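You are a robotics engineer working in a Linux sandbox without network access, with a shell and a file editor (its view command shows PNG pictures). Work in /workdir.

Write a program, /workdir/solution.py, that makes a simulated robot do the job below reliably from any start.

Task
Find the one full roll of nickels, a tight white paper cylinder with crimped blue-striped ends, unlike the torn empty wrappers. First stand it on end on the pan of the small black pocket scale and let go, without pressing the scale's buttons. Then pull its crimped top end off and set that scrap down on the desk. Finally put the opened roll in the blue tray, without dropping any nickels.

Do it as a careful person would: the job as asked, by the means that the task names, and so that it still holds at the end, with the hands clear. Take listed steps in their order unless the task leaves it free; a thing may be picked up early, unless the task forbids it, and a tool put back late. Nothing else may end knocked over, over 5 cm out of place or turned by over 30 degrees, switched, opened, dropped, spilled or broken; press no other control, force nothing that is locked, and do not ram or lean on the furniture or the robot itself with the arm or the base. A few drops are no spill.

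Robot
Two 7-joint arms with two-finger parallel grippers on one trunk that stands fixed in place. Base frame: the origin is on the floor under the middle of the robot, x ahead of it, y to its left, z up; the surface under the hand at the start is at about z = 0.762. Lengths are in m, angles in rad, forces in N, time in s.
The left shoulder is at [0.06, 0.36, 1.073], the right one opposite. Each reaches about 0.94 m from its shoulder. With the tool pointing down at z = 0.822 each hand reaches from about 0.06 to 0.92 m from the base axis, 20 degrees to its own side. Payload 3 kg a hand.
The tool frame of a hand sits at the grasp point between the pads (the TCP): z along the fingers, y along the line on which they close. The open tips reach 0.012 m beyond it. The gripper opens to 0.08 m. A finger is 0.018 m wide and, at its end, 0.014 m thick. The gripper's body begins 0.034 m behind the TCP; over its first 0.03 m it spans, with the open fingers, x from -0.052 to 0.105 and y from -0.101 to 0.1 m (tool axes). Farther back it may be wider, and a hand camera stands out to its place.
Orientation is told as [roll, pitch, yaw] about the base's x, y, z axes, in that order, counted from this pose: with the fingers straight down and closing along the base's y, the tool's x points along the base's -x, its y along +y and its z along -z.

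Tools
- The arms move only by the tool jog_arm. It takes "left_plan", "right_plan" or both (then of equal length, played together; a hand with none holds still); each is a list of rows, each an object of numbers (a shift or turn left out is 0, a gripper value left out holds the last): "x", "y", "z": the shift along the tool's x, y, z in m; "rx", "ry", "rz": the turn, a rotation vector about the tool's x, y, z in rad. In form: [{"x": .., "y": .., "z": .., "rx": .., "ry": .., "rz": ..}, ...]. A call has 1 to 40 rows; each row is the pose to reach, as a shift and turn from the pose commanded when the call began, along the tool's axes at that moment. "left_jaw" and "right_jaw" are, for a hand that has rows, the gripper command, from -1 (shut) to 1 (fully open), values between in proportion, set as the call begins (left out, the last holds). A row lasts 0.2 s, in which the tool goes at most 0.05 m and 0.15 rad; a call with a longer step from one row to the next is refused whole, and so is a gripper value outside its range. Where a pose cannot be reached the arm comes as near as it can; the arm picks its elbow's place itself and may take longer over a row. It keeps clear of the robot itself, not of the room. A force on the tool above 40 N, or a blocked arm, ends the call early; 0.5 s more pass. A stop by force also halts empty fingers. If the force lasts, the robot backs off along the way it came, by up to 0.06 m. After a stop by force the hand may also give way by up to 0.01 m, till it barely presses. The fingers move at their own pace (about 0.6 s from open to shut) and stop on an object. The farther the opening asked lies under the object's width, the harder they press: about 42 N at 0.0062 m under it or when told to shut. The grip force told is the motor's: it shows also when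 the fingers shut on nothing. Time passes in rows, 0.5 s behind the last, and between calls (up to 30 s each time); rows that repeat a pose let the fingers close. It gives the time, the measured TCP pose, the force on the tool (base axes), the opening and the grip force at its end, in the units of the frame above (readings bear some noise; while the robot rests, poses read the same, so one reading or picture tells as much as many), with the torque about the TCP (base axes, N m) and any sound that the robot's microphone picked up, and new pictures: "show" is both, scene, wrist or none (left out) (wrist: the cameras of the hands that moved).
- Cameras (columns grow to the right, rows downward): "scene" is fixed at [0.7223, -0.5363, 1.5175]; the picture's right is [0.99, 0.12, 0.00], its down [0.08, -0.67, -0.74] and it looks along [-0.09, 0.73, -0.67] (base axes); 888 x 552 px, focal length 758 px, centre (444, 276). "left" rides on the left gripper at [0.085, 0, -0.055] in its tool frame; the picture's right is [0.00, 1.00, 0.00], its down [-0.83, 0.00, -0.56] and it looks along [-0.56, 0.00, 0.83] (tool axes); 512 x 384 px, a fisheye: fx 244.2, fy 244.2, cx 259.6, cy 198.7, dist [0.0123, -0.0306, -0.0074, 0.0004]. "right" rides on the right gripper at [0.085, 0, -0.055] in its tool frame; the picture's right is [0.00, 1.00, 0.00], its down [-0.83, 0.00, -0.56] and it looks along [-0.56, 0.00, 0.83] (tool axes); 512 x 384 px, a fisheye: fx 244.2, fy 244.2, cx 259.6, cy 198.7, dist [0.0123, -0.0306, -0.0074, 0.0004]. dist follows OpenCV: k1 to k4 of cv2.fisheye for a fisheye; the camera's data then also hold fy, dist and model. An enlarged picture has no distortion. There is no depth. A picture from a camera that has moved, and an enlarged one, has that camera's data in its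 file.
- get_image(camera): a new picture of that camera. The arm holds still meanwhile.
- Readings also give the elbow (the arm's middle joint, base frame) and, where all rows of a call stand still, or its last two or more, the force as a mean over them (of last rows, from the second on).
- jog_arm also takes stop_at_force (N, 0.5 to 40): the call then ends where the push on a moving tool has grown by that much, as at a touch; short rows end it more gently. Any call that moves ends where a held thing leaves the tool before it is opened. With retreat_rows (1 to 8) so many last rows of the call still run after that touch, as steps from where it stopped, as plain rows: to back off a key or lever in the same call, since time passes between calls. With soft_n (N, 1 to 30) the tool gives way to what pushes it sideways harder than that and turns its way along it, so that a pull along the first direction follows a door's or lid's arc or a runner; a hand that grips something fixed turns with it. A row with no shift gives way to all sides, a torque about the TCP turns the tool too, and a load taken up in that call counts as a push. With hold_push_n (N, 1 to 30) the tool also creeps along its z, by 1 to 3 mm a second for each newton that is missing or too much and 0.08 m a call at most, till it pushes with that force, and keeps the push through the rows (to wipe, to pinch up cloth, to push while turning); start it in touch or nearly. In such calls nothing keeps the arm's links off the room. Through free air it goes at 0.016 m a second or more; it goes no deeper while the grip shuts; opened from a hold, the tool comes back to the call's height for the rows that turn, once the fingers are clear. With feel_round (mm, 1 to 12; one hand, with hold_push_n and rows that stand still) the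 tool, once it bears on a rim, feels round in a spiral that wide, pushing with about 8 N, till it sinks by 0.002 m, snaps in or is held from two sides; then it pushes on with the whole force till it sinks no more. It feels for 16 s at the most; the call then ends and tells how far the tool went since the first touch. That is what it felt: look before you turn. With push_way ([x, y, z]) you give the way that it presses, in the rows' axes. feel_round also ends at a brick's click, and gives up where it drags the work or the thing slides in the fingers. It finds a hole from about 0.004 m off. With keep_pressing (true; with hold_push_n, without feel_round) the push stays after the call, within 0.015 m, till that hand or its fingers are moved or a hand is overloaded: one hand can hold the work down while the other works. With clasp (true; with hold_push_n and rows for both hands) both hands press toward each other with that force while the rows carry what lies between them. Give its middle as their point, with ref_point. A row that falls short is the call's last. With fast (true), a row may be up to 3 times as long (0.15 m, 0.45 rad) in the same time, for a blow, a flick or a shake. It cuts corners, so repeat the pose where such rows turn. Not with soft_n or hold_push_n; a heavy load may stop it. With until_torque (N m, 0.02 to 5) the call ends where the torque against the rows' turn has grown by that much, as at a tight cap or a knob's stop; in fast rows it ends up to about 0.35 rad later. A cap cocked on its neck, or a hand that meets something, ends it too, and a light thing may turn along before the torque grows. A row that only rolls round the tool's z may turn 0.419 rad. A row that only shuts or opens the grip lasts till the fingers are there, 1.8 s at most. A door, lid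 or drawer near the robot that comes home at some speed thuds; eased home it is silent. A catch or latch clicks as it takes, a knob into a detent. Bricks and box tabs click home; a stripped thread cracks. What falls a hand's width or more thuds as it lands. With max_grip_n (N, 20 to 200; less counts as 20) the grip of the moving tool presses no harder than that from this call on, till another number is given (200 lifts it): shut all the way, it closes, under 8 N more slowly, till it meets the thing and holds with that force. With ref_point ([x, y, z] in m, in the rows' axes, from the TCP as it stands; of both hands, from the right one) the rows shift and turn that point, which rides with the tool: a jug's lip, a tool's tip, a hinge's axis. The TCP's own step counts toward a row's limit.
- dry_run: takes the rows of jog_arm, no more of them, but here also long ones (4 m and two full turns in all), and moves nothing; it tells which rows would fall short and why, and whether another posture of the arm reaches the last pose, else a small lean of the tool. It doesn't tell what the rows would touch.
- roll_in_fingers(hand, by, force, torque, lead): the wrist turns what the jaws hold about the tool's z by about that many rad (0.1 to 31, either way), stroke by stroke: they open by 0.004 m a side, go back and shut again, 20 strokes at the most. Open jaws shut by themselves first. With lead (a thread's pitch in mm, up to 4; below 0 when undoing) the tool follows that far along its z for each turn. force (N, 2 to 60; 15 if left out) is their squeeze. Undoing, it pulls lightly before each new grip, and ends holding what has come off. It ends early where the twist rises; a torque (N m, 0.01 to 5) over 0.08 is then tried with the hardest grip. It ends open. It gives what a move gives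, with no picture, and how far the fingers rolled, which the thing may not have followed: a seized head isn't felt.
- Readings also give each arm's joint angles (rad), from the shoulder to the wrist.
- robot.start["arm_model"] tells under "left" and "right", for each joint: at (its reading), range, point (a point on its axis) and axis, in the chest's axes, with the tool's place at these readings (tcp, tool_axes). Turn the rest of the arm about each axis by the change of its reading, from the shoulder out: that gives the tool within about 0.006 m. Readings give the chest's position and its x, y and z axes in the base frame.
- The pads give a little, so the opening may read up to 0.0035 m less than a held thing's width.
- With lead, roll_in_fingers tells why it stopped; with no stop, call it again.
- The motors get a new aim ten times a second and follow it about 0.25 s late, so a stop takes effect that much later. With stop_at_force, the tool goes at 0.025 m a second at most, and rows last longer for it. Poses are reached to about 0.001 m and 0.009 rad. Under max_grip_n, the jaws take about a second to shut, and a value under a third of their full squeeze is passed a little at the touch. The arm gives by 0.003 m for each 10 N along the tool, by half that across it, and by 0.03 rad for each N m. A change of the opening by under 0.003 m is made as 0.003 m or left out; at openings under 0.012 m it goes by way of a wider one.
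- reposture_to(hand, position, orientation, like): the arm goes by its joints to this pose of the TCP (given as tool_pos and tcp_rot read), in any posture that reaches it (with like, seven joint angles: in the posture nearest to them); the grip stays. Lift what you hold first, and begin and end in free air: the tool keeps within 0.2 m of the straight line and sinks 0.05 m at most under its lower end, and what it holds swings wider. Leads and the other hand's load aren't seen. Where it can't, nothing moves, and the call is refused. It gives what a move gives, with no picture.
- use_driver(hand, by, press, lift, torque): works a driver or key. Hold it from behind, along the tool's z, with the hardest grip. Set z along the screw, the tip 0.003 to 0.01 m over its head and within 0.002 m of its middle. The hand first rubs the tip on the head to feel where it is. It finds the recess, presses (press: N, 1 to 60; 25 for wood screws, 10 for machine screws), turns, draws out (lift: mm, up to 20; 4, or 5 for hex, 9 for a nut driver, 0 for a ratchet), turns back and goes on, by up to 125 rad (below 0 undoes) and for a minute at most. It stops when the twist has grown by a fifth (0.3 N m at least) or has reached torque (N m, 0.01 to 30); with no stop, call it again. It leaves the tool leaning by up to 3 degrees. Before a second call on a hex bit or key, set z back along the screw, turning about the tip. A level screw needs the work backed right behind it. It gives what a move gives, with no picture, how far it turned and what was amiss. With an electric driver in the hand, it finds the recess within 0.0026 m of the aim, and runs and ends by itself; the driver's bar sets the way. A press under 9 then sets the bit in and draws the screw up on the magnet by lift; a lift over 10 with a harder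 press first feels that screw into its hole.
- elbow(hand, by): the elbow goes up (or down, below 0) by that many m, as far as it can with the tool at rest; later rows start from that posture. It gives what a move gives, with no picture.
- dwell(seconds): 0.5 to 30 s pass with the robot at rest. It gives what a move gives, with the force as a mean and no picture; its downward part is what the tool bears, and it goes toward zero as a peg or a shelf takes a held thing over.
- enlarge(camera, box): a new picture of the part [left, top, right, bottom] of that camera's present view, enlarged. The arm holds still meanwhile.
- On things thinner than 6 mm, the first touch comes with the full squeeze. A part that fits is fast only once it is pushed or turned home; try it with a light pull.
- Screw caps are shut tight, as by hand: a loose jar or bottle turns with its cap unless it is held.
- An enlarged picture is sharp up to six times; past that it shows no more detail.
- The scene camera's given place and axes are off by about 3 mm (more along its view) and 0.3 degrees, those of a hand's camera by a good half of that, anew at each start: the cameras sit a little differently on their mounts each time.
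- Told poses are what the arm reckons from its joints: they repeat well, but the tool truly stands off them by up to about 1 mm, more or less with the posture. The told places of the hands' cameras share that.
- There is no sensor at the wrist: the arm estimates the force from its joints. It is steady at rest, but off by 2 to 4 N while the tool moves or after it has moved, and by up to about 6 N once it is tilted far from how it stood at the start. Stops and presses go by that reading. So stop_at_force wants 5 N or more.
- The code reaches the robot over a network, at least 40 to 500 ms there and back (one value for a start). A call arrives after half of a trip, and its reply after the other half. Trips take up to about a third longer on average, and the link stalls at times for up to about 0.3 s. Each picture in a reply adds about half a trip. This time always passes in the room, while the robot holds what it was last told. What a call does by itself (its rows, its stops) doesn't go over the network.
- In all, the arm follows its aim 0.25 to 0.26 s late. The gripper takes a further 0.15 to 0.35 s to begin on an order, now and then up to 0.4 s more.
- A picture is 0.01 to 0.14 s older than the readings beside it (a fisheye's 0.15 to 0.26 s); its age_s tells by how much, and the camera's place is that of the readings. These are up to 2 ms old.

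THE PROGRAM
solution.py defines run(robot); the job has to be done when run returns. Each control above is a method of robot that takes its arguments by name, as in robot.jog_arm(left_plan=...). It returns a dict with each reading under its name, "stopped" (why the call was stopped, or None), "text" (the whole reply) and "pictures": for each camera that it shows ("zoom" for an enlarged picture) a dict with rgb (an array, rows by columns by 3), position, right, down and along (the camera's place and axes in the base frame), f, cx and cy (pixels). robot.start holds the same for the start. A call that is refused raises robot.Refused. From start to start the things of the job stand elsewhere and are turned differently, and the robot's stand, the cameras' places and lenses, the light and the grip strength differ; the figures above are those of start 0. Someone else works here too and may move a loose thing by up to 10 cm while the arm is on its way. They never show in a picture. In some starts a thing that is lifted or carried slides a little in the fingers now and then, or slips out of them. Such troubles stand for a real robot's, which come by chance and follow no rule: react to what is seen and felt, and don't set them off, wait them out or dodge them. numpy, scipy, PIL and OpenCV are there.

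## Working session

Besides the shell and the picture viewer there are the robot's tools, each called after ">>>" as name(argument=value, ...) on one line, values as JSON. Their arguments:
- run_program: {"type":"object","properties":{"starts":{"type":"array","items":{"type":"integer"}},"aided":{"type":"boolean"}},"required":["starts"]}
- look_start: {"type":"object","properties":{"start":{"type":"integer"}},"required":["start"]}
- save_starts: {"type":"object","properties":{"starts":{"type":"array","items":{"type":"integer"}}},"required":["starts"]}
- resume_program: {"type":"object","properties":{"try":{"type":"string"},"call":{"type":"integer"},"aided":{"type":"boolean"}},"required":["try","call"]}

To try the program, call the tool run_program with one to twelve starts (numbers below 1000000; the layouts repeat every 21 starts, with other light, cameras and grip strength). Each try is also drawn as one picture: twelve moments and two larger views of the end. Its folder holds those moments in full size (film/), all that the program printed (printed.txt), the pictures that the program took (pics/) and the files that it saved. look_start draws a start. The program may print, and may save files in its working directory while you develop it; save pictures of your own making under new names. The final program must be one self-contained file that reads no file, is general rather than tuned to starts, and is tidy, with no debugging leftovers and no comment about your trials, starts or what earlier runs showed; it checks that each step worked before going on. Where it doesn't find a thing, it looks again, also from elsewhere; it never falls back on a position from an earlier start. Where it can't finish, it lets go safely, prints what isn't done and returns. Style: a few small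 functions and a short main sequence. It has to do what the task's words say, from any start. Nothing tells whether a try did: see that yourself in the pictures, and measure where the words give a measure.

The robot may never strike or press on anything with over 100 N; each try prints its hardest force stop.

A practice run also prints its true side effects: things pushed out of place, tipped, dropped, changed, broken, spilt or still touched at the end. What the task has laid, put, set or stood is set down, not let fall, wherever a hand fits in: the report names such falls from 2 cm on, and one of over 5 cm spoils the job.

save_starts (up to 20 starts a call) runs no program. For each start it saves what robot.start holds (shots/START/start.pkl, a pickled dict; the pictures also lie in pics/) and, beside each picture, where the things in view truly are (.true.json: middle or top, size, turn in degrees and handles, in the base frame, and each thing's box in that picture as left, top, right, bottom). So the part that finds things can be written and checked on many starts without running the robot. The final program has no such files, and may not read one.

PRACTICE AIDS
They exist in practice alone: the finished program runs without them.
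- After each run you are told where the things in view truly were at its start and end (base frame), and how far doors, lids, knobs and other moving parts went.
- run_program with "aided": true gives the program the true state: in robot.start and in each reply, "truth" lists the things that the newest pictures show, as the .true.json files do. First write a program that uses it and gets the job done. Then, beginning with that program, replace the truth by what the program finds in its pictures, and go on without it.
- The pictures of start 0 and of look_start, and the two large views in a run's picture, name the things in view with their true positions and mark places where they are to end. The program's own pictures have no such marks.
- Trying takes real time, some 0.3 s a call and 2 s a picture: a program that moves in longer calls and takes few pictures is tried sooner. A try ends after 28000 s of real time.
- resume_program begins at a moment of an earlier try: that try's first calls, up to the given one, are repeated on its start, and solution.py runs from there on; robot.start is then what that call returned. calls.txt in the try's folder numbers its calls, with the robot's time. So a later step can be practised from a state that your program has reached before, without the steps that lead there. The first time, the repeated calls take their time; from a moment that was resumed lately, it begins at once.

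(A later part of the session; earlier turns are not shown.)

View /tmp/s.png

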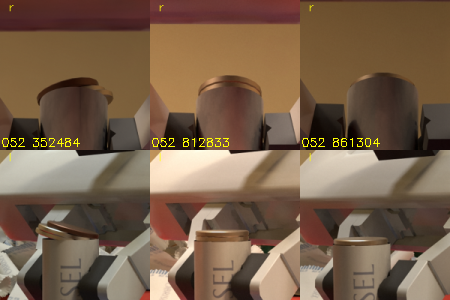

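```bash
cd /workdir && cp dev/main.py solution.py && cat solution.py
```

```text
"""Weigh a roll of nickels, pull its crimped end off and stand it in the blue tray.

The right hand holds the roll upright throughout; the left hand looks on and pulls the end off.
Things are found by fitting their shapes to the pictures. A roll is six numbers: its centre and
the unit vector to its top. The place of the pan or the tray is (x, y, yaw).
"""
import cv2
import numpy as np
from scipy.spatial.transform import Rotation

HANDS = ('left', 'right')
LEFT, UP = np.array([0.0, 1.0, 0.0]), np.array([0.0, 0.0, 1.0])
RIGHT_SHOULDER = np.array([0.06, -0.36])
HANDY = np.array([0.5, 0.2, 0.762])  # where the left hand works with ease
DESK, TRAY_FLOOR, TRAY_RIM, PAN = 0.762, 0.767, 0.790, 0.780  # heights
RADIUS, LENGTH, BAND, STRIPES = 0.0114, 0.0794, 0.005, 18  # the roll and its striped ends
BUTTON = (-0.072, 0.028)  # the scale's green button, from the middle of its pan
STANDPOINTS = {'left': ((0.50, 0.30, 72), (0.46, 0.16, 88), (0.58, 0.16, 72), (0.44, 0.34, 88)),  # x, y, pitch
               'right': ((0.50, -0.18, 72), (0.46, -0.10, 88), (0.62, -0.10, 72), (0.60, -0.32, 72))}
TRIES = 5
RANDOM = np.random.default_rng(0)


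class Setback(Exception):
    """A step did not work and may be tried again."""


# ---------------------------------------------------------------- geometry

def unit(v):
    return v / np.maximum(np.linalg.norm(v, axis=-1, keepdims=True), 1e-9)


def apart(a, b):
    return np.linalg.norm(a[:2] - b[:2])


def heading(azimuth):
    return np.array([np.cos(np.radians(azimuth)), np.sin(np.radians(azimuth)), 0.0])


def outward(point):
    """Azimuth in degrees from the right shoulder to a point."""
    x, y = point[:2] - RIGHT_SHOULDER
    return np.degrees(np.arctan2(y, x))


def pointing(azimuth, pitch):
    """Tool axes for fingers that point `pitch` degrees below level, with the camera underneath."""
    cos, sin = np.cos(np.radians(pitch)), np.sin(np.radians(pitch))
    x, z = -sin * heading(azimuth) - cos * UP, cos * heading(azimuth) - sin * UP
    return np.c_[x, np.cross(z, x), z]


def foot_of(roll):
    return roll[:3] - roll[3:] * LENGTH / 2


def lean_of(roll):
    return np.degrees(np.arccos(np.clip(roll[5], -1, 1)))


def grid(xs, ys, z):
    return np.stack(np.broadcast_arrays(xs[:, None], ys, z), -1)


def placed(places, points):
    """Points given in a flat thing's own frame, for each of its places."""
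    points = np.asarray(points)
    flat = places[:, :1] + 1j * places[:, 1:2] + np.exp(1j * places[:, 2:]) * (points[:, 0] + 1j * points[:, 1])
    return np.stack(np.broadcast_arrays(flat.real, flat.imag, points[:, 2]), -1)


def border(half_x, half_y, z):
    return [(half_x * a, half_y * b, z)
            for s in np.linspace(-0.8, 0.8, 6) for a, b in ((s, -1), (s, 1), (-1, s), (1, s))]


# ---------------------------------------------------------------- the robot

class Bot:
    """The robot in base-frame terms, with what is known of the roll and the tray."""

    def __init__(self, robot):
        self.robot, self.reply = robot, robot.start
        self.aim = {hand: self.pose(hand) for hand in HANDS}
        self.views = {name: (picture, self.aim.get(name)) for name, picture in robot.start['pictures'].items()}
        self.heard = ''
        self.tray = None
        self.standing = None  # the roll where it last stood
        self.grip = None  # the roll in the right tool's frame
        self.ends = 2  # the striped ends that the roll has
        self.pinch_height = 0.005  # of the left grasp point above the roll's top

    def pose(self, hand):
        axes = Rotation.from_euler('xyz', self.reply[hand + '_tcp_rot']).as_matrix() @ np.diag([-1.0, 1.0, -1.0])
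        return np.array(self.reply[hand + '_tool_pos']), axes

    def holds(self, hand):
        return self.reply[hand + '_grip_force'] > 8 and 0.012 < self.reply[hand + '_finger_gap'] < 0.028

    def tension(self):
        return (self.reply['right_wrist_force'][2] - self.reply['left_wrist_force'][2]) / 2

    def follow(self, paths, **options):
        """Take hands through rows of base-frame shifts and turns; tell whether they got to the end."""
        for hand, path in paths.items():
            origin, axes = self.aim[hand]
            rows = (path.reshape(-1, 3) @ axes).reshape(-1, 6).tolist()
            options[hand + '_plan'] = [dict(zip(('x', 'y', 'z', 'rx', 'ry', 'rz'), row)) for row in rows]
        self.reply = self.robot.jog_arm(**{key: value for key, value in options.items() if value is not None})
        self.heard += ''.join(line for line in self.reply['text'].splitlines() if line.startswith('heard'))
        for hand, path in paths.items():
            origin, axes = self.aim[hand]
            self.aim[hand] = origin + path[-1, :3], Rotation.from_rotvec(path[-1, 3:]).as_matrix() @ axes
        short = max(np.linalg.norm(self.pose(hand)[0] - self.aim[hand][0]) for hand in paths)
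        if self.reply['stopped'] or short > 0.008:
            self.aim = {hand: self.pose(hand) for hand in HANDS}
            return False
        return True

    def move(self, hand, position, axes=None, step=0.035, pause=0, jaw=None, stop=None):
        """Go straight to a pose, and tell whether the hand got there."""
        shift = position - self.aim[hand][0]
        turn = np.zeros(3) if axes is None else Rotation.from_matrix(axes @ self.aim[hand][1].T).as_rotvec()
        count = int(min(max(np.linalg.norm(shift) / step, np.linalg.norm(turn) / 0.09) + 1, 40 - pause))
        path = np.outer(np.minimum(np.arange(1, count + pause + 1) / count, 1), np.r_[shift, turn])
        return self.follow({hand: path}, stop_at_force=stop, **{hand + '_jaw': jaw})

    def shift(self, hand, by, **options):
        return self.move(hand, self.aim[hand][0] + by, **options)

    def jaws(self, hand, opening):
        self.shift(hand, 0, jaw=opening, pause=5)

    def look(self, camera):
        return prepared(self.robot.get_image(camera=camera)['pictures'][camera])

    def camera(self, name):
        """A camera's data at the present pose, without taking a picture."""
        picture, then = self.views[name]
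        if then is None:
            return picture
        position, axes = self.pose(name)
        turn = axes @ then[1].T
        return dict(picture, position=position + turn @ (picture['position'] - then[0]),
                    **{key: turn @ picture[key] for key in ('right', 'down', 'along')})

    def zoom(self, name, point, radius):
        """An enlarged picture of a ball round a point, or None if that is out of view."""
        camera = self.camera(name)
        size = np.array(camera['rgb'].shape[1::-1])
        middle = np.ravel(pixels(camera, point[None]))
        half = camera['f'] * np.arctan(radius / np.linalg.norm(point - camera['position']))
        if (middle < 0).any() or (middle > size).any():
            return None
        box = np.r_[np.maximum(middle - half, 0), np.minimum(middle + half, size)].astype(int).tolist()
        return prepared(self.robot.enlarge(camera=name, box=box)['pictures']['zoom'])

    def held(self):
        position, axes = self.pose('right')
        return np.r_[position + axes @ self.grip[:3], axes @ self.grip[3:]]

    def note_held(self, roll):
        """Remember how the roll sits in the right hand; the pads centre it sideways."""
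        position, axes = self.pose('right')
        self.grip = np.r_[(roll[:3] - position) @ axes * [1, 0, 1], unit(roll[3:] @ axes * [1, 0, 1])]


# ---------------------------------------------------------------- seeing

def prepared(picture):
    """Add logarithmic colours, balanced so that the brightest things in the picture are white."""
    log = np.log(cv2.GaussianBlur(np.float32(picture['rgb']), (0, 0), 0.7) + 10)
    unclipped = log[log.max(-1) <= max(np.log(260), np.median(log.max(-1)))]
    white = np.median(unclipped[unclipped[:, 1] >= np.percentile(unclipped[:, 1], 95)], axis=0)
    return dict(picture, log=log - white)


def pixels(picture, points):
    """Where points show in a picture; those behind the gripper's body or fingers fall far outside."""
    axes = np.float32([picture['right'], picture['down'], picture['along']])
    x, y, z = np.moveaxis(np.float32(points - picture['position']) @ axes.T, -1, 0)
    if picture.get('model') == 'fisheye':
        off_axis = np.maximum(np.hypot(x, y), 1e-9)
        angle = np.minimum(np.arctan2(off_axis, z), 1.4)
        scale = angle * np.polyval(np.float32([*picture['dist'][::-1], 1]), angle ** 2) / off_axis
    else:
        scale = 1 / np.maximum(z, 1e-4)
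    hidden = (y > 0.78 * z) | (y > 0.25 * z) & (y < 0.55 * z) & picture.get('between_fingers', False)
    scale = picture['f'] * np.where(hidden, 1e4, scale)
    return np.float32(picture['cx'] + x * scale), np.float32(picture['cy'] + y * scale)


def colours(picture, points):
    """Logarithmic colours at a table of points, NaN where they are out of sight."""
    return cv2.remap(picture['log'], *pixels(picture, points), cv2.INTER_LINEAR, borderValue=(np.nan,) * 3)


def soft(contrast, scale):
    return np.nan_to_num(np.tanh(contrast / scale))


def blue(seen):
    return np.clip(np.nan_to_num(seen[..., 2] - seen[..., 0] - 0.2) / 0.25, 0, 1)


def green(seen):
    return np.clip(np.nan_to_num(seen[..., 1] - np.maximum(seen[..., 0], seen[..., 2])) / 0.12, 0, 1)


def climb(score, start, spread, rounds):
    """Maximise score(guesses, tolerance) by the cross-entropy method, with a shrinking tolerance."""
    mean, cover = start, np.diag(np.square(spread))
    for k in range(rounds):
        guesses = RANDOM.multivariate_normal(mean, cover, 400, method='eigh')
        scores = score(guesses, 0.003 * 0.8 ** k)
        best = guesses[np.argsort(-scores)[:30]]
        mean, cover = best.mean(0), 0.8 * np.cov(best.T) + 0.3 * cover
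    return mean, scores.max()


def on_roll(picture, rolls, along, across, front):
    """Colours at points along each roll's axis, across it and toward the camera."""
    centres, axes = rolls[:, :3], unit(rolls[:, 3:])
    side = unit(np.cross(axes, picture['position'] - centres))
    local = np.stack(np.broadcast_arrays(along[:, None], across, front), -1)
    points = centres[:, None] + local.reshape(-1, 3) @ np.stack([axes, side, np.cross(side, axes)], 1)
    return colours(picture, points).reshape(len(rolls), *local.shape)


def roll_outline(picture, rolls, margin):
    """How sharply both long sides stand out, and how mottled the paper and the ground beside it are."""
    across = np.array([-RADIUS - margin, RADIUS + margin, -RADIUS + margin, RADIUS - margin])
    seen = on_roll(picture, rolls, np.linspace(-0.036, 0.036, 16), across, 0)
    outside, inside = seen[:, :, :2], seen[:, :, 2:]
    sharp = np.sqrt(soft(np.linalg.norm(outside - inside, axis=-1), 0.6).mean(1).prod(1))
    mottled = sum(np.linalg.norm(part.std((1, 2)), axis=-1) for part in (outside[:, :8], inside[:, 3:-3]))
    return sharp, np.tanh(np.nan_to_num(mottled, nan=9) / 0.8)


def roll_bands(picture, rolls, margin):
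    """How purely striped the foot and the top are, and how much darker than the paper between."""
    turn = np.linspace(-2.5, 2.5, 20, endpoint=False) * 2 * np.pi / STRIPES
    inset = np.array([BAND / 2, BAND - min(margin, 0.002), BAND + margin, 0.014])
    along = np.r_[inset - LENGTH / 2, LENGTH / 2 - inset]
    rings = on_roll(picture, rolls, along, RADIUS * np.sin(turn), RADIUS * np.cos(turn))[..., 0].reshape(-1, 2, 4, 20)
    purity = np.nan_to_num(np.abs(rings @ np.exp(1j * STRIPES * turn)) / 10 / (np.sqrt(2) * rings.std(-1) + 0.05))
    level = rings.mean(-1)
    return purity[..., :3] @ [0.5, 0.5, -0.5], soft(level[..., 3] - level[..., 0], 0.3).mean(1)


def fit_roll(picture, guess, ends, lean):
    """The roll near a guess, or None unless it shows its outline and so many striped ends."""
    finest = 1.3 * np.linalg.norm(guess[:3] - picture['position']) / picture['f']

    def score(rolls, tolerance):
        margin = max(tolerance, finest)
        stripes, dark = roll_bands(picture, rolls, margin)
        sharp = roll_outline(picture, rolls, margin)[0]
        return sharp + np.maximum(stripes, 0.3).mean(1) + 0.5 * dark * (tolerance > 0.0015)

    for shift in (0.006, 0.003, 0.012):
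        roll = climb(score, guess, np.repeat([shift, lean], 3), 18)[0]
        roll = np.r_[roll[:3], unit(roll[3:])]
        stripes = roll_bands(picture, roll[None], finest)[0][0]
        if stripes[:ends].min() > 0.42 and roll_outline(picture, roll[None], finest + 0.0003)[0][0] > 0.28:
            return roll
    return None


def close_look(bot, camera, guess, ends, between_fingers=False, lean=0.07):
    picture = bot.zoom(camera, guess[:3], 0.06)
    return picture and fit_roll(dict(picture, between_fingers=between_fingers), guess, ends, lean)


def spot_roll(bot, camera):
    """The roll where it last stood, or else a plain standing cylinder that proves to have its stripes."""
    roll = None if bot.standing is None else close_look(bot, camera, bot.standing, bot.ends)
    if roll is not None:
        return roll
    picture = bot.look(camera)
    centres = grid(np.arange(0.35, 1.0, 0.003), np.arange(-0.55, 0.55, 0.003), DESK + LENGTH / 2).reshape(-1, 3)
    rolls = np.c_[centres, np.tile(UP, (len(centres), 1))]
    scores = np.concatenate([np.subtract(*roll_outline(picture, part, 0.004)) for part in np.array_split(rolls, 20)])
    for _ in range(4):
        guess = rolls[scores.argmax()]
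        roll = close_look(bot, camera, guess, bot.ends)
        if roll is not None:
            return roll
        scores[np.linalg.norm(centres - guess[:3], axis=1) < 0.025] = -np.inf
    return None


def tray_score(picture, places, tolerance):
    """A blue rectangle of the tray's size."""
    inside, outside, floor = (blue(colours(picture, placed(places, border(0.063 + grow, 0.048 + grow, TRAY_RIM))))
                              for grow in (-0.003 - tolerance, 0.003 + tolerance, -0.025))
    return 0.8 * (inside * (1 - outside)).mean(1) + 0.2 * floor.mean(1)


def scale_score(picture, places, tolerance):
    """A green button, a bright display and a square pan that is brighter than the case round it."""
    def seen(points):
        return colours(picture, placed(places, points))

    button = green(seen([(BUTTON[0] + a, BUTTON[1] + b, 0.775) for a in (-0.003, 0.003) for b in (-0.004, 0.004)]))
    display, before, behind = (seen([(a, b, 0.774) for b in (-0.015, 0, 0.015)])[..., 1]
                               for a in (-0.054, -0.064, -0.044))
    pan, case = (seen(border(half, half, PAN))[..., 1] for half in (0.032 - tolerance, 0.036))
    marks = button, soft(display - np.maximum(before, behind), 0.3), soft(pan - case, 0.3)
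    return sum(mark.mean(1) for mark in marks) / 3


def fit_flat(picture, score, colour, mark, least):
    """The place of a flat thing that shows a colour at a mark of its own, or None."""
    points = grid(np.arange(0.3, 1.0, 0.002), np.arange(-0.55, 0.55, 0.002), PAN)
    spots = points[cv2.blur(colour(colours(picture, points)), (3, 3)) > 0.5]
    if not len(spots):
        return None
    places = np.c_[RANDOM.choice(spots, 20000)[:, :2], RANDOM.uniform(-np.pi, np.pi, 20000)]
    places[:, :2] = placed(places, [(-mark[0], -mark[1], 0)])[:, 0, :2]
    start = places[score(picture, places, 0.004).argmax()]
    place, best = climb(lambda guesses, tolerance: score(picture, guesses, tolerance), start, [0.004, 0.004, 0.08], 8)
    return place if best > least else None


def spot_tray(bot, camera):
    return fit_flat(bot.look(camera), tray_score, blue, (0, 0), 0.62)


def spot_scale(bot, camera):
    return fit_flat(bot.look(camera), scale_score, green, BUTTON, 0.75)


def cluttered(picture, points):
    """Which of a table of points on the desk show anything but bare wood."""
    seen = colours(picture, points)
    edges = cv2.morphologyEx(seen, cv2.MORPH_GRADIENT, np.ones((3, 3))).max(-1)
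    return (edges > 0.45) | (seen[..., 0] - seen[..., 1] > 0.65) | (blue(seen) > 0.5) | np.isnan(seen[..., 0])


def spot_bare_desk(bot, camera):
    """A point of bare wood to the left of the held roll, with room for the hand behind it."""
    points = grid(np.arange(0.36, 0.74, 0.004), np.arange(-0.3, 0.56, 0.004), DESK)
    free = cv2.dilate(np.uint8(cluttered(bot.look(camera), points)), np.ones((21, 48)), anchor=(12, 10)) == 0
    distance = np.linalg.norm(points - HANDY, axis=-1)
    free &= (points[..., 1] > bot.held()[1] + 0.13) & (distance < 0.2)
    return points[free][distance[free].argmin()] if free.any() else None


def cameras(bot, hand, first):
    """Cameras to look with: the first ones as they stand, then a hand's from one standpoint after another."""
    yield from first
    for x, y, pitch in STANDPOINTS[hand]:
        bot.move(hand, np.array([x, y, 1.04]), pointing(0, pitch))
        yield from (hand, 'scene')


def find(bot, what, spot, hand, first=()):
    for camera in cameras(bot, hand, first):
        found = spot(bot, camera)
        if found is not None:
            return found
    raise Setback(f'the {what} was not found')


def find_roll(bot):
    bot.standing = find(bot, 'standing roll', spot_roll, 'right', () if bot.standing is None else HANDS[::-1])
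    return bot.standing


def scale_again(bot):
    return find(bot, 'scale', spot_scale, 'left', ['right'])


def tray_again(bot):
    if bot.holds('right'):
        bot.move('left', foot_of(bot.held()) + 0.14 * LEFT + 0.17 * UP, pointing(-90, 60))
    bot.tray = find(bot, 'tray', spot_tray, 'left', ['left'])
    return bot.tray


# ---------------------------------------------------------------- handling

def release(bot, hand):
    """Open the fingers, draw them back along their length and lift the hand clear."""
    bot.jaws(hand, 0.4)
    bot.shift(hand, -0.06 * bot.aim[hand][1][:, 2], step=0.012)
    bot.shift(hand, 0.06 * UP, step=0.02)


def touch_down(bot, hand, position, axes):
    """Lower the load gently until it meets the ground near the given pose."""
    bot.move(hand, position + 0.007 * UP, axes, step=0.008)
    for _ in range(3):
        bot.move(hand, position - 0.012 * UP, axes, step=0.001, stop=5)
        if bot.reply['stopped'] and bot.pose(hand)[0][2] < position[2] + 0.005 and bot.holds(hand):
            return
    bot.shift(hand, 0.05 * UP, step=0.012)
    raise Setback(f'the {hand} hand felt no ground where it should')


def reach_round(bot, roll, pitch, height):
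    """Bring the open fingers round the standing roll, looking at it anew on the way."""
    azimuth = outward(roll)
    axes = pointing(azimuth, pitch)
    for back in (0.13, 0.06, 0):
        grip = foot_of(roll) + height * roll[3:] - 0.006 * heading(azimuth)
        if not bot.move('right', grip - back * axes[:, 2], axes, step=0.035 if back else 0.015, jaw=0.5):
            raise Setback('the roll is out of reach')
        seen = close_look(bot, 'right', roll, bot.ends if back else 1)
        if seen is None or (not back and apart(seen, roll) > 0.008):
            raise Setback('the roll is no longer where it was')
        if back:
            roll = seen if lean_of(seen) > 2.5 else np.r_[seen[:3], UP]
    return roll


def hold_roll(bot, pitch=40, height=0.050):
    """Have the roll in the right hand, gripped so high above its foot."""
    if bot.holds('right'):
        return
    roll = reach_round(bot, find_roll(bot), pitch, height)
    bot.jaws('right', -1)
    bot.note_held(roll)
    bot.shift('right', 0.035 * UP, step=0.012)
    check_grip(bot)


def check_grip(bot):
    """Make sure that the roll is still held, and take note if it has slid in the fingers."""
    roll = bot.held()
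    seen = close_look(bot, 'right', roll, 1, between_fingers=True, lean=0.1) if bot.holds('right') else None
    if seen is None:
        raise Setback('the roll is not seen in the fingers')
    turned = np.linalg.norm(seen[3:] - roll[3:]) > 0.12
    if turned or abs(foot_of(seen)[2] - foot_of(roll)[2]) > 0.002:
        axis = seen[3:] if turned else roll[3:]
        bot.note_held(np.r_[foot_of(seen) + axis * LENGTH / 2, axis])


def upright_pose(bot, place, level, azimuth):
    """The right hand's pose that has the held roll upright with its foot at a place and level."""
    pitch = np.degrees(np.arctan2(-bot.grip[5], -bot.grip[3]))
    axes = pointing(azimuth, np.clip(pitch, 38, 65))
    return np.r_[place[:2], level] - axes @ foot_of(bot.grip), axes


def hover(bot, place, level, azimuth, look_again):
    """Carry the roll over a place, until a fresh look agrees that the place is still there."""
    for _ in range(TRIES):
        arrived = bot.move('right', *upright_pose(bot, place, level, azimuth), step=0.018)
        check_grip(bot)
        if not arrived:
            raise Setback('the way is blocked or out of reach')
        aimed, place = place, look_again(bot)
        if apart(place, aimed) < 0.015:
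            return place
    raise Setback('the place keeps changing')


def stand_down(bot, place, level, azimuth):
    touch_down(bot, 'right', *upright_pose(bot, place, level, azimuth))
    bot.standing = bot.held()
    release(bot, 'right')


def measure_grip(bot):
    """Place the held roll with both hands' cameras; tell whether it sits well for opening."""
    bot.move('left', foot_of(bot.held()) + 0.07 * LEFT + 0.11 * UP, pointing(-90, 43), jaw=0.2)
    by_left = close_look(bot, 'left', bot.held(), 2)
    by_right = None if by_left is None else close_look(bot, 'right', by_left, 1, between_fingers=True, lean=0)
    if by_right is None:
        raise Setback('the top of the roll cannot be made out')
    bot.note_held((by_left + by_right) / 2)
    roll = bot.held()
    return lean_of(roll) < 5 and 0.043 < bot.pose('right')[0][2] - foot_of(roll)[2] < 0.056


def draw_loose(bot, pinch, axis):
    """Draw the pinched end up until it is heard or felt to come loose; return how far, or None."""
    slack = bot.tension()
    for rise in (0.011, 0.0125, 0.014):
        drawn = bot.holds('left') and bot.move('left', pinch + rise * axis, step=0.001, stop=18) and bot.holds('left')
        if 'pop' in bot.heard or (drawn and bot.tension() < slack + 4):
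            return rise
        if not drawn:
            break
    return None


def pinch_and_pull(bot):
    """Pinch the roll's top with the left finger tips and pull it clear; tell whether it came off.

    Both hands sink as the end comes free, so that the bared coins settle softly on the roll.
    """
    roll = bot.held()
    pinch = roll[:3] + (LENGTH / 2 + bot.pinch_height) * roll[3:] + 0.0035 * LEFT
    if bot.move('left', pinch + 0.03 * LEFT, step=0.015) and bot.move('left', pinch, step=0.005, stop=8):
        bot.jaws('left', -1)
    rise = draw_loose(bot, pinch, roll[3:])
    if rise is None:
        return False
    sink, parted, down = np.array([0.049, 0.088, 0.136]), np.array([0.011, 0.021, 0.022]), np.r_[-UP, 0, 0, 0]
    bot.follow({'left': np.outer(sink, down), 'right': np.outer(sink + parted - rise, down)})
    return True


# ---------------------------------------------------------------- the job

def stand_on_scale(bot):
    pan = find(bot, 'scale', spot_scale, 'left')
    if bot.tray is None:
        bot.tray = find(bot, 'tray', spot_tray, 'right')
    hold_roll(bot, pitch=50, height=0.053)
    azimuth = outward(pan)
    pan = hover(bot, pan, PAN + 0.03, azimuth, scale_again)
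    stand_down(bot, pan, PAN - 0.002, azimuth)
    if apart(find_roll(bot), scale_again(bot)) > 0.025:
        raise Setback('the roll is not on the pan')


def pull_end_off(bot):
    hold_roll(bot)
    hover(bot, bot.tray, TRAY_RIM + 0.19, 90, tray_again)
    if not measure_grip(bot):
        stand_on_scale(bot)
        raise Setback('the roll needs a fresh grip')
    if not pinch_and_pull(bot):
        bot.pinch_height += 0.003 if bot.reply['stopped'] or bot.holds('left') else -0.003
        release(bot, 'left')
        raise Setback('the end did not come off')
    bot.ends = 1
    bot.shift('left', -0.05 * bot.aim['left'][1][:, 2], step=0.008)


def set_scrap_down(bot):
    if not bot.holds('left'):
        raise Setback('the scrap is neither in the fingers nor seen on the desk')
    spot = find(bot, 'bare desk', spot_bare_desk, 'left')
    axes = pointing(-90, 60)
    bot.move('left', spot + 0.12 * UP, axes)
    bot.move('left', spot + 0.04 * UP, axes, step=0.02)
    touch_down(bot, 'left', spot + 0.024 * UP, axes)
    release(bot, 'left')
    near = np.arange(-0.024, 0.025, 0.004)
    if cluttered(bot.look('left'), spot + grid(near, near, 0)).mean() < 0.1:
        raise Setback('the scrap is not seen on the desk')


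def stand_in_tray(bot):
    if bot.holds('right'):
        stand_down(bot, hover(bot, bot.tray, TRAY_RIM + 0.012, 90, tray_again), TRAY_FLOOR, 90)
    if apart(find_roll(bot), tray_again(bot)) > 0.04:
        hold_roll(bot)
        raise Setback('the roll is not in the tray')


def attempt(bot, step):
    """Try a step a few times; return None once it has worked, else the last reason why not."""
    for _ in range(TRIES):
        try:
            return step(bot)
        except (Setback, bot.robot.Refused) as setback:
            reason = str(setback)
        for hand in HANDS:
            if not bot.holds(hand) and bot.aim[hand][0][2] < 0.9:
                release(bot, hand)
    return reason


def let_go(bot):
    """Lower whatever is still held until it rests, and leave it there."""
    for hand in HANDS:
        if bot.holds(hand):
            bot.move(hand, np.r_[bot.aim[hand][0][:2], DESK], step=0.005, stop=9)
            release(bot, hand)


def run(robot):
    bot = Bot(robot)
    steps = [stand_on_scale, pull_end_off, set_scrap_down, stand_in_tray]
    for done, step in enumerate(steps):
        reason = attempt(bot, step)
        if reason:
            let_go(bot)
            print('Not done:', ', '.join(rest.__name__.replace('_', ' ') for rest in steps[done:]), '-', reason)
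            return
    print('All steps taken, but something was heard to fall.' if 'thud' in bot.heard else 'Done.')
```

```bash
cd /workdir && ls runs | tail -80 && ls dev && cat dev/exp_a3.py && cat dev/exp_head.py
```

```text
031_start261645
031_start292585
031_start340267
031_start426654
031_start577971
031_start60059
031_start603723
031_start891767
031_start892417
032_start216373
032_start223989
032_start270260
032_start271118
032_start330246
032_start338557
032_start440158
032_start44448
032_start49322
032_start654209
033_start271118
034_start271118
035_start271118
036_start161989
036_start203438
036_start293678
036_start400314
036_start484441
036_start498223
036_start576749
036_start688374
036_start740188
036_start776876
036_start800289
037_start140914
037_start153408
037_start305819
037_start317433
037_start324102
037_start352484
037_start644307
037_start783455
037_start812833
037_start861304
038_start161989
039_start161989
040_start352484
041_start161989
042_start352484
043_start861304
044_start400314
045_start861304
046_start861304
047_start861304
048_start161989
048_start293678
048_start352484
048_start400314
048_start440158
048_start577971
048_start688374
048_start812833
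049_start352484
049_start812833
050_start352484
050_start812833
051_start140914
051_start161989
051_start261645
051_start293678
051_start330246
051_start400314
051_start440158
051_start49322
051_start577971
051_start688374
051_start783455
051_start861304
052_start352484
052_start812833
052_start861304
aided.py
aided_lib.py
cat.py
data.py
exp1.py
exp_a2.py
exp_a3.py
exp_film.py
exp_free.py
exp_head.py
exp_re.py
exp_side.py
exp_slot.py
exp_twist.py
exp_w.py
exp_watch.py
final.py
grid.py
harness1.py
harness2.py
k2.py
kin.py
lean.py
lib0.py
m.png
m2.png
main.py
main_v1.py
main_v2.py
main_v3.py
main_v4.py
main_v5.py
main_v6.py
mont.py
pairs.py
quiet.py
row.py
shear.py
sheet.py
shots
stacks.py
summ.py
tail.py
tops.py
tops2.py
track.py
vis.py
wb.py
wb2.py
wb3.py

IM = []
def shot(bot, top, label, cams=('right', 'left'), rad=0.02, size=200):
    for c in cams:
        p = bot.zoom(c, top, rad)
        im = cv2.resize(p['rgb'], (size, size), interpolation=cv2.INTER_AREA)[::-1, ::-1, ::-1].copy()
        cv2.putText(im, f'{label} {c[0]}', (3, 14), 0, 0.5, (0, 255, 255), 1); IM.append(im)
    cv2.imwrite('steps.png', np.hstack(IM))
def run(robot):
    bot = Bot(robot)
    attempt(bot, stand_on_scale)
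    hold_roll(bot)
    hover(bot, bot.tray, TRAY_RIM + 0.27, 90, tray_again)
    measure_grip(bot)
    roll = bot.held()
    pinch = roll[:3] + (LENGTH / 2 + 0.007) * roll[3:] + 0.0035 * LEFT
    if bot.move('left', pinch + 0.03 * LEFT, step=0.015) and bot.move('left', pinch, step=0.005, stop=8):
        bot.jaws('left', -1)
    rise = draw_loose(bot, pinch, roll[3:])
    ok = part(bot, pinch, roll[3:]); stopped = bot.reply['stopped']; t = bot.reply['time']
    top = bot.held()[:3] + 0.032 * UP
    shot(bot, top, '', cams=('right',))
    bot.move('left', top + 0.15 * LEFT + 0.1 * UP)
    bot.move('left', top - 0.13 * heading(-45) + 0.045 * UP, pointing(-45, 34))
    shot(bot, top, '', cams=('left',))
    print(rise, bot.heard, ok, stopped)
def part(bot, pinch, axis):
    bot.move('left', pinch + 0.0085 * axis, step=0.002)
    drop = np.array([0.149, 0.22, 0.25])
    return bot.follow({'left': np.outer(drop / 2, np.r_[LEFT, 0, 0, 0]), 'right': np.outer(drop, np.r_[-UP, 0, 0, 0])}, fast=True)

def setup(robot):
    st = dict(robot.start); pics = {}
    for c in ('left', 'right', 'scene'):
        r = robot.get_image(camera=c); pics.update(r['pictures'])
    st['pictures'] = pics
    class R:
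        def __getattr__(s, n): return st if n == 'start' else getattr(robot, n)
    return Bot(R()), {t['name']: t for t in r.get('truth') or []}
IM = []
def shot(bot, top, label, cams=('right', 'left'), rad=0.025):
    for c in cams:
        p = bot.zoom(c, top, rad)
        im = cv2.resize(p['rgb'], (320, 320))[::-1, ::-1, ::-1].copy()
        cv2.putText(im, f'{label} {c[0]}', (3, 14), 0, 0.5, (0, 255, 255), 1); IM.append(im)
def sheet(name, cols):
    ims = IM + [np.zeros_like(IM[0])] * (-len(IM) % cols)
    cv2.imwrite(name, np.vstack([np.hstack(ims[i:i + cols]) for i in range(0, len(ims), cols)]))
def say(bot, label):
    r = bot.reply
    print(label, r['time'], r['left_tool_pos'], r['right_tool_pos'], 'F', r['left_wrist_force'], r['right_wrist_force'], r['stopped'] or '', [l for l in r['text'].split('\n') if l.startswith('heard')] or '')
def quick(r, top):
    for c in ('right', 'left'):
        p = r['pictures'][c]; u, v = np.ravel(pixels(p, top[None])).astype(int); h = int(p['f'] * 0.025 / np.linalg.norm(top - p['position']))
        im = cv2.resize(np.ascontiguousarray(p['rgb'][max(v - h, 0):v + h, u - h:u + h]), (320, 320), interpolation=cv2.INTER_CUBIC)[::-1, ::-1, ::-1].copy()
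        cv2.putText(im, f"{c} {p.get('age_s')}", (3, 14), 0, 0.5, (0, 255, 255), 1); IM.append(im)
def rows(bot, hand, shifts):
    F = bot.aim[hand][1]
    return [dict(zip('xyz', (F.T @ np.asarray(s, float)).tolist())) for s in shifts]
def both(bot, L, R, **k):
    r = bot.robot.jog_arm(left_plan=rows(bot, 'left', L), right_plan=rows(bot, 'right', R), **k); bot.reply = r
    for h, s in (('left', L), ('right', R)): bot.aim[h] = (bot.aim[h][0] + s[-1], bot.aim[h][1])
    return r
```

```bash
cd /workdir && for d in runs/04[0-7]*; do echo "== $d: $(ls $d | tr '\n' ' ')"; tail -n 6 $d/printed.txt | cut -c1-330; done; cat dev/exp_w.py; cat dev/shear.py; cat dev/pairs.py
```

```text
== runs/040_start352484: calls.txt film film.png pics printed.txt solution.py steps.png 
0 69.8 [0.5434, 0.0291, 0.9387] [0.5442, 0.0206, 0.882] F [0.4, -1.3, -0.2] [1.1, -1.6, -2.7]  
1 73.7 [0.5432, 0.029, 0.939] [0.5443, 0.0207, 0.8826] F [0.6, -1.1, -0.2] [0.9, -1.4, -2.5]  
2 77.4 [0.5432, 0.029, 0.939] [0.5443, 0.0207, 0.8826] F [0.6, -1.1, -0.3] [0.9, -1.6, -2.5]  
3 83.0 [0.5432, 0.029, 0.939] [0.5443, 0.0207, 0.8826] F [0.5, -1.2, -0.3] [0.8, -1.3, -2.5]  
4 92.6 [0.5432, 0.029, 0.939] [0.5443, 0.0207, 0.8827] F [0.5, -1.1, -0.3] [0.8, -1.5, -2.1]  ['heard: thud, thud']
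5 106.2 [0.5432, 0.029, 0.939] [0.5443, 0.0207, 0.8827] F [0.6, -1.1, -0.3] [0.9, -1.5, -2.0]  
== runs/041_start161989: calls.txt film film.png pics printed.txt solution.py steps.png 
a2 59.5 [0.5461, -0.0326, 1.1496] [0.547, -0.0452, 1.0766] F [-0.8, 2.6, -2.4] [1.5, -0.3, -1.2] stopped in row 4 (right hand): the force on the tool passed its limit at 55 N (the readings are from after the stop); the commanded pose is now the measured one ['heard: thud, thud']
near 60.7 [0.5488, -0.0287, 1.084] [0.5493, -0.0479, 1.0654] F [-0.1, 2.0, -3.9] [-0.4, -0.7, -1.3] stopped in row 4 (left hand): the force on the tool passed its limit at 40 N (the readings are from after the stop); the commanded pose is now the measured one ['heard: thud, thud']
== runs/042_start352484: calls.txt film film.png pics printed.txt solution.py steps.png 
a2 72.2 [0.5463, 0.0332, 1.1433] [0.5479, 0.02, 1.0723] F [3.2, 1.5, 4.1] [-0.4, -2.5, -6.5] stopped in row 4 (right hand): the force on the tool passed its limit at 40 N (the readings are from after the stop) (hand on the other arm); the commanded pose is now the measured one 
near 73.6 [0.5454, 0.0338, 1.0853] [0.5474, 0.0209, 1.0675] F [0.7, -0.1, 2.5] [-0.5, 0.0, -4.2] stopped in row 4 (left hand): the force on the tool passed its limit at 40 N (the readings are from after the stop) (hand on the other arm); the commanded pose is now the measured one 
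== runs/043_start861304: calls.txt film film.png pics printed.txt solution.py steps.png 
a2 87.1 [0.5246, -0.0345, 1.1436] [0.5263, -0.0464, 1.0761] F [-0.6, 0.4, -1.1] [-1.5, 2.5, -2.9] stopped in row 4 (left hand): the force on the tool passed its limit at 40 N (the readings are from after the stop) (hand on the other arm); the commanded pose is now the measured one 
near 88.7 [0.5253, -0.0343, 1.0955] [0.5254, -0.0447, 1.0628] F [-2.2, 2.4, 3.4] [-1.7, 1.8, -2.7] stopped in row 4 (right hand): the force on the tool passed its limit at 40 N (the readings are from after the stop); the commanded pose is now the measured one 
== runs/044_start400314: calls.txt film film.png pics printed.txt solution.py steps.png 
a2 67.6 [0.5475, -0.101, 1.1934] [0.5478, -0.1118, 0.8781] F [-0.5, -1.4, 1.8] [1.1, -1.6, 0.2]  ['heard: thud, thud']
near 69.9 [0.5474, -0.102, 0.9344] [0.5476, -0.1117, 0.878] F [0.4, -0.9, 2.0] [1.7, -1.2, -2.4] stopped in row 7 (left hand): the held thing left the tool; the commanded pose is now the measured one 
== runs/045_start861304: calls.txt film film.png log.pkl out.txt pics printed.txt solution.py steps.png 
free top 5.9 lean 1.1 gaps 0.0222 0.0233 miss [ 0.3  0.3 -0.2]
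rise 0.0125 heard: pop gaps 0.0222 0.0233 None
Done.
== runs/046_start861304: calls.txt film film.png pics printed.txt solution.py steps.png 
True 102.9 [0.4372, 0.0712, 0.9145] [0.5283, -0.0253, 0.8636] F [-0.5, 2.6, -1.1] [-0.7, 1.6, -1.3]  
False 105.2 [0.4373, 0.0711, 0.9146] [0.5282, -0.0253, 0.8636] F [-0.4, 2.6, -0.8] [-0.7, 1.6, -1.3]  
{'name': 'nickel roll', 'centre': [0.528, -0.021, 0.841], 'size': [0.023, 0.023, 0.079], 'yaw': -23.0, 'tilt': 0, 'foot_top_z': [0.801, 0.88]} dict_keys(['nickel roll', 'scale pan', 'coin tray', 'crimped wrapper end', 'nickel', 'scale tare button', 'scale power button', 'pocket scale', 'large loupe lens'])
== runs/047_start861304: calls.txt film film.png pics printed.txt solution.py steps.png 
True
True
True
True
True
True

IM = []
def shot(bot, top, label, cams=('right', 'left'), rad=0.025, size=260):
    for c in cams:
        p = bot.zoom(c, top, rad)
        im = cv2.resize(p['rgb'], (size, size), interpolation=cv2.INTER_AREA)[::-1, ::-1, ::-1].copy()
        cv2.putText(im, f'{label} {c[0]}', (3, 14), 0, 0.5, (0, 255, 255), 1); IM.append(im)
    cv2.imwrite('steps.png', np.hstack(IM))
_dl, _pp = draw_loose, pinch_and_pull
def _top(bot): return bot.held()[:3] + 0.034 * UP
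def draw_loose(bot, pinch, axis):
    print('free top', round(free_top(bot) * 1000, 1), 'lean', round(lean_of(bot.held()), 1), 'gaps', bot.reply['left_finger_gap'], bot.reply['right_finger_gap'], 'miss', np.round((bot.pose('left')[0] - pinch) * 1000, 1))
    if DETAIL: shot(bot, _top(bot), 'pinch')
    r = _dl(bot, pinch, axis)
    print('rise', r, bot.heard, 'gaps', bot.reply['left_finger_gap'], bot.reply['right_finger_gap'], bot.reply['stopped'])
    return r
def pinch_and_pull(bot):
    r = _pp(bot)
    shot(bot, _top(bot), 'pulled')
    return r
DETAIL = True
import sys,glob,json,cv2,numpy as np
sys.path.insert(0,'/workdir/dev')
import main_v5 as M
def load(f):
    p=json.load(open(f[:-4]+'.json'));p={k:(np.array(v) if isinstance(v,list) else v) for k,v in p.items()}
    p['rgb']=cv2.imread(f)[...,::-1].copy();return M.prepared(p)
def rect(p,c,half=0.022,n=110):
    g=np.linspace(-half,half,n);P=np.stack(np.broadcast_arrays(g[None],g[::-1,None],0),-1)+c
    return cv2.remap(p['rgb'],*M.pixels(p,P),cv2.INTER_AREA)
def top(p,c):
    a=np.linspace(-0.3,np.pi+0.3,40);d=np.c_[np.cos(a),np.sin(a),0*a]
    g=np.arange(-0.012,0.012,0.0002);O=np.stack(np.broadcast_arrays(g[:,None],g[None],0),-1).reshape(-1,1,3)
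    i,o=(M.colours(p,c+O+r*d) for r in (0.0101,0.0111))
    s=np.tanh(np.linalg.norm(i-o,axis=-1)/0.6).mean(1)
    return O[np.nanargmax(s),0,:2]
if __name__=='__main__':
    ims=[];S=[]
    for d in sorted(f for a in sys.argv[1:] for f in glob.glob(f'/workdir/runs/{a}*')):
        Z=sorted(glob.glob(d+'/pics/*zoom.png'));p=load(Z[-1])
        ray=p['along']+(p['rgb'].shape[1]/2-p['cx'])/p['f']*p['right']+(p['rgb'].shape[0]/2-p['cy'])/p['f']*p['down']
        c=p['position']+ray*(0.8067-p['position'][2])/ray[2]
        r=M.fit_roll(p,np.r_[c,0,0,1],1,0)
        if r is None or ray[2]>-0.2: print(d,'none');continue
        c=np.r_[r[:2],r[2]-0.0397+0.0749];o=top(p,c);S.append(o*1000)
        im=rect(p,c)[...,::-1].copy();cv2.circle(im,(55,55),26,(0,255,0),1);cv2.circle(im,(int(55+o[0]*2500),int(55-o[1]*2500)),26,(0,0,255),1)
        cv2.putText(im,d.split('start')[-1],(1,106),0,0.35,(0,255,255),1);ims.append(im)
    S=np.array(S);print(np.median(S,0));print(np.round(S-np.median(S,0),1).tolist())
    ims+=[np.zeros_like(ims[0])]*(-len(ims)%12)
    cv2.imwrite('/tmp/s.png',np.vstack([np.hstack(ims[i:i+12]) for i in range(0,len(ims),12)]))
import sys,glob,cv2,numpy as np
ims=[]
for d in sorted(f for a in sys.argv[1:] for f in glob.glob(f'/workdir/runs/{a}*')):
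    im=cv2.imread(d+'/steps.png')
    if im is None: continue
    im=np.vstack([cv2.resize(t,(150,150),interpolation=cv2.INTER_AREA) for t in np.hsplit(im,im.shape[1]//im.shape[0])])
    cv2.putText(im,d.split('/')[-1].replace('_start',' '),(1,146),0,0.4,(0,255,255),1);ims.append(im)
n=min(len(ims),8 if len(ims)!=12 else 6);ims+=[np.zeros_like(ims[0])]*(-len(ims)%n)
cv2.imwrite('/tmp/s.png',np.vstack([np.hstack(ims[i:i+n]) for i in range(0,len(ims),n)]))
```

```bash
cd /workdir && cat dev/exp_a2.py | head -60; cat dev/kin.py | head -70; cat dev/tops.py
```

```text
def run(robot):
    bot, T = setup(robot)
    up = lambda zs: [z * UP for z in zs]
    both(bot, up([-0.04, -0.08]), up([-0.04, -0.08]))
    both(bot, up([0.05, 0.15, 0.20, 0.20, 0.20]), up([0.05, 0.15, 0.001, -0.05, -0.07]), fast=True); say(bot, 'a2')
    bot.shift('left', (-0.27 + 0.012) * UP, step=0.04); say(bot, 'near')
    top = bot.pose('right')[0] + 0.02 * UP + 0.006 * LEFT
    shot(bot, top, '', rad=0.022)
    sheet('steps.png', 1)
import sys; sys.path.insert(0,'dev')
from lib0 import *
from scipy.optimize import least_squares
st=pickle.load(open('shots/0/start.pkl','rb'));AM=st['arm_model'];CH=np.array([0,0,1.073])
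def fk(h,q):
    m=AM[h];R=np.eye(3);t=np.zeros(3);pts=[]
    for i in range(7):
        a=np.array(m['axis'][i]);a/=np.linalg.norm(a);p=np.array(m['point'][i]);pts.append(R@p+t+CH)
        Ri=Rot.from_rotvec(a*(q[i]-m['at'][i])).as_matrix()
        t=t+R@(p-Ri@p);R=R@Ri
    return R@np.array(m['tcp'])+t+CH,R@np.array(m['tool_axes']).T,pts
def ik(h,p,R,q0,w=0.003):
    rg=np.array(AM[h]['range']);q0=np.clip(q0,rg[:,0]+.06,rg[:,1]-.06)
    def f(q):
        a,b,_=fk(h,q);return np.r_[a-p,0.3*Rot.from_matrix(b@R.T).as_rotvec(),w*(q-q0)]
    r=least_squares(f,q0,bounds=(rg[:,0]+.05,rg[:,1]-.05));return r.x,np.linalg.norm(r.fun[:6])
def side(az,g,high=True):
    az,g=np.radians([az,g]);z=[np.cos(az)*np.cos(g),np.sin(az)*np.cos(g),-np.sin(g)]
    return frame(z,[0,0,1 if high else -1])
if __name__=='__main__':
    q=np.array([0.3,0.5,0.1,1.5,0,2.0,-2.9])
    for n,p,azs in [('roll',[0.873,-0.057,0.807],[0,20,40]),('roll far',[0.93,0.06,0.807],[0,20,40]),('pan',[0.75,0.17,0.825],[10,37,60]),('pan2',[0.75,0.22,0.825],[10,37,60]),('tray',[0.55,0.03,0.811],[20,40,60,90,120]),('tray2',[0.54,-0.2,0.811],[0,20,40,60,90,120]),('meet',[0.55,0,0.92],[45,60,90])]:
        for az in azs:
            qq,e=ik('right',np.array(p),side(az,35),q);pts=fk('right',qq)[2]
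            print(n,az,qq.round(2),round(e,4),'wrist',pts[4].round(3),'elbow',pts[3].round(3))
    q=np.array(AM['left']['at'])
    for az in (-135,-120,-90,-60):
      for hi in (False,True):
        qq,e=ik('left',np.array([0.55,0,0.95]),side(az,15,hi),q+[0,0,0,0,0,0,-3*hi]);pts=fk('left',qq)[2]
        print('pull',az,hi,qq.round(2),round(e,4),'wrist',pts[4].round(3),'elbow',pts[3].round(3))
import sys,glob,cv2,numpy as np
ims=[]
for d in sorted(f for a in sys.argv[1:] for f in glob.glob(f'/workdir/runs/{a}*')):
    Z=sorted(glob.glob(d+'/pics/*zoom.png'))
    if not Z: continue
    im=cv2.imread(Z[-1])[::-1,::-1];h,w=im.shape[:2]
    im=cv2.resize(im[int(.10*h):int(.52*h),int(.33*w):int(.67*w)],(130,160),interpolation=cv2.INTER_AREA).copy()
    cv2.putText(im,d.split('start')[-1],(1,156),0,0.4,(0,255,255),1);ims.append(im)
n=min(len(ims),11);ims+=[np.zeros_like(ims[0])]*(-len(ims)%n)
cv2.imwrite('/tmp/s.png',np.vstack([np.hstack(ims[i:i+n]) for i in range(0,len(ims),n)]))
```

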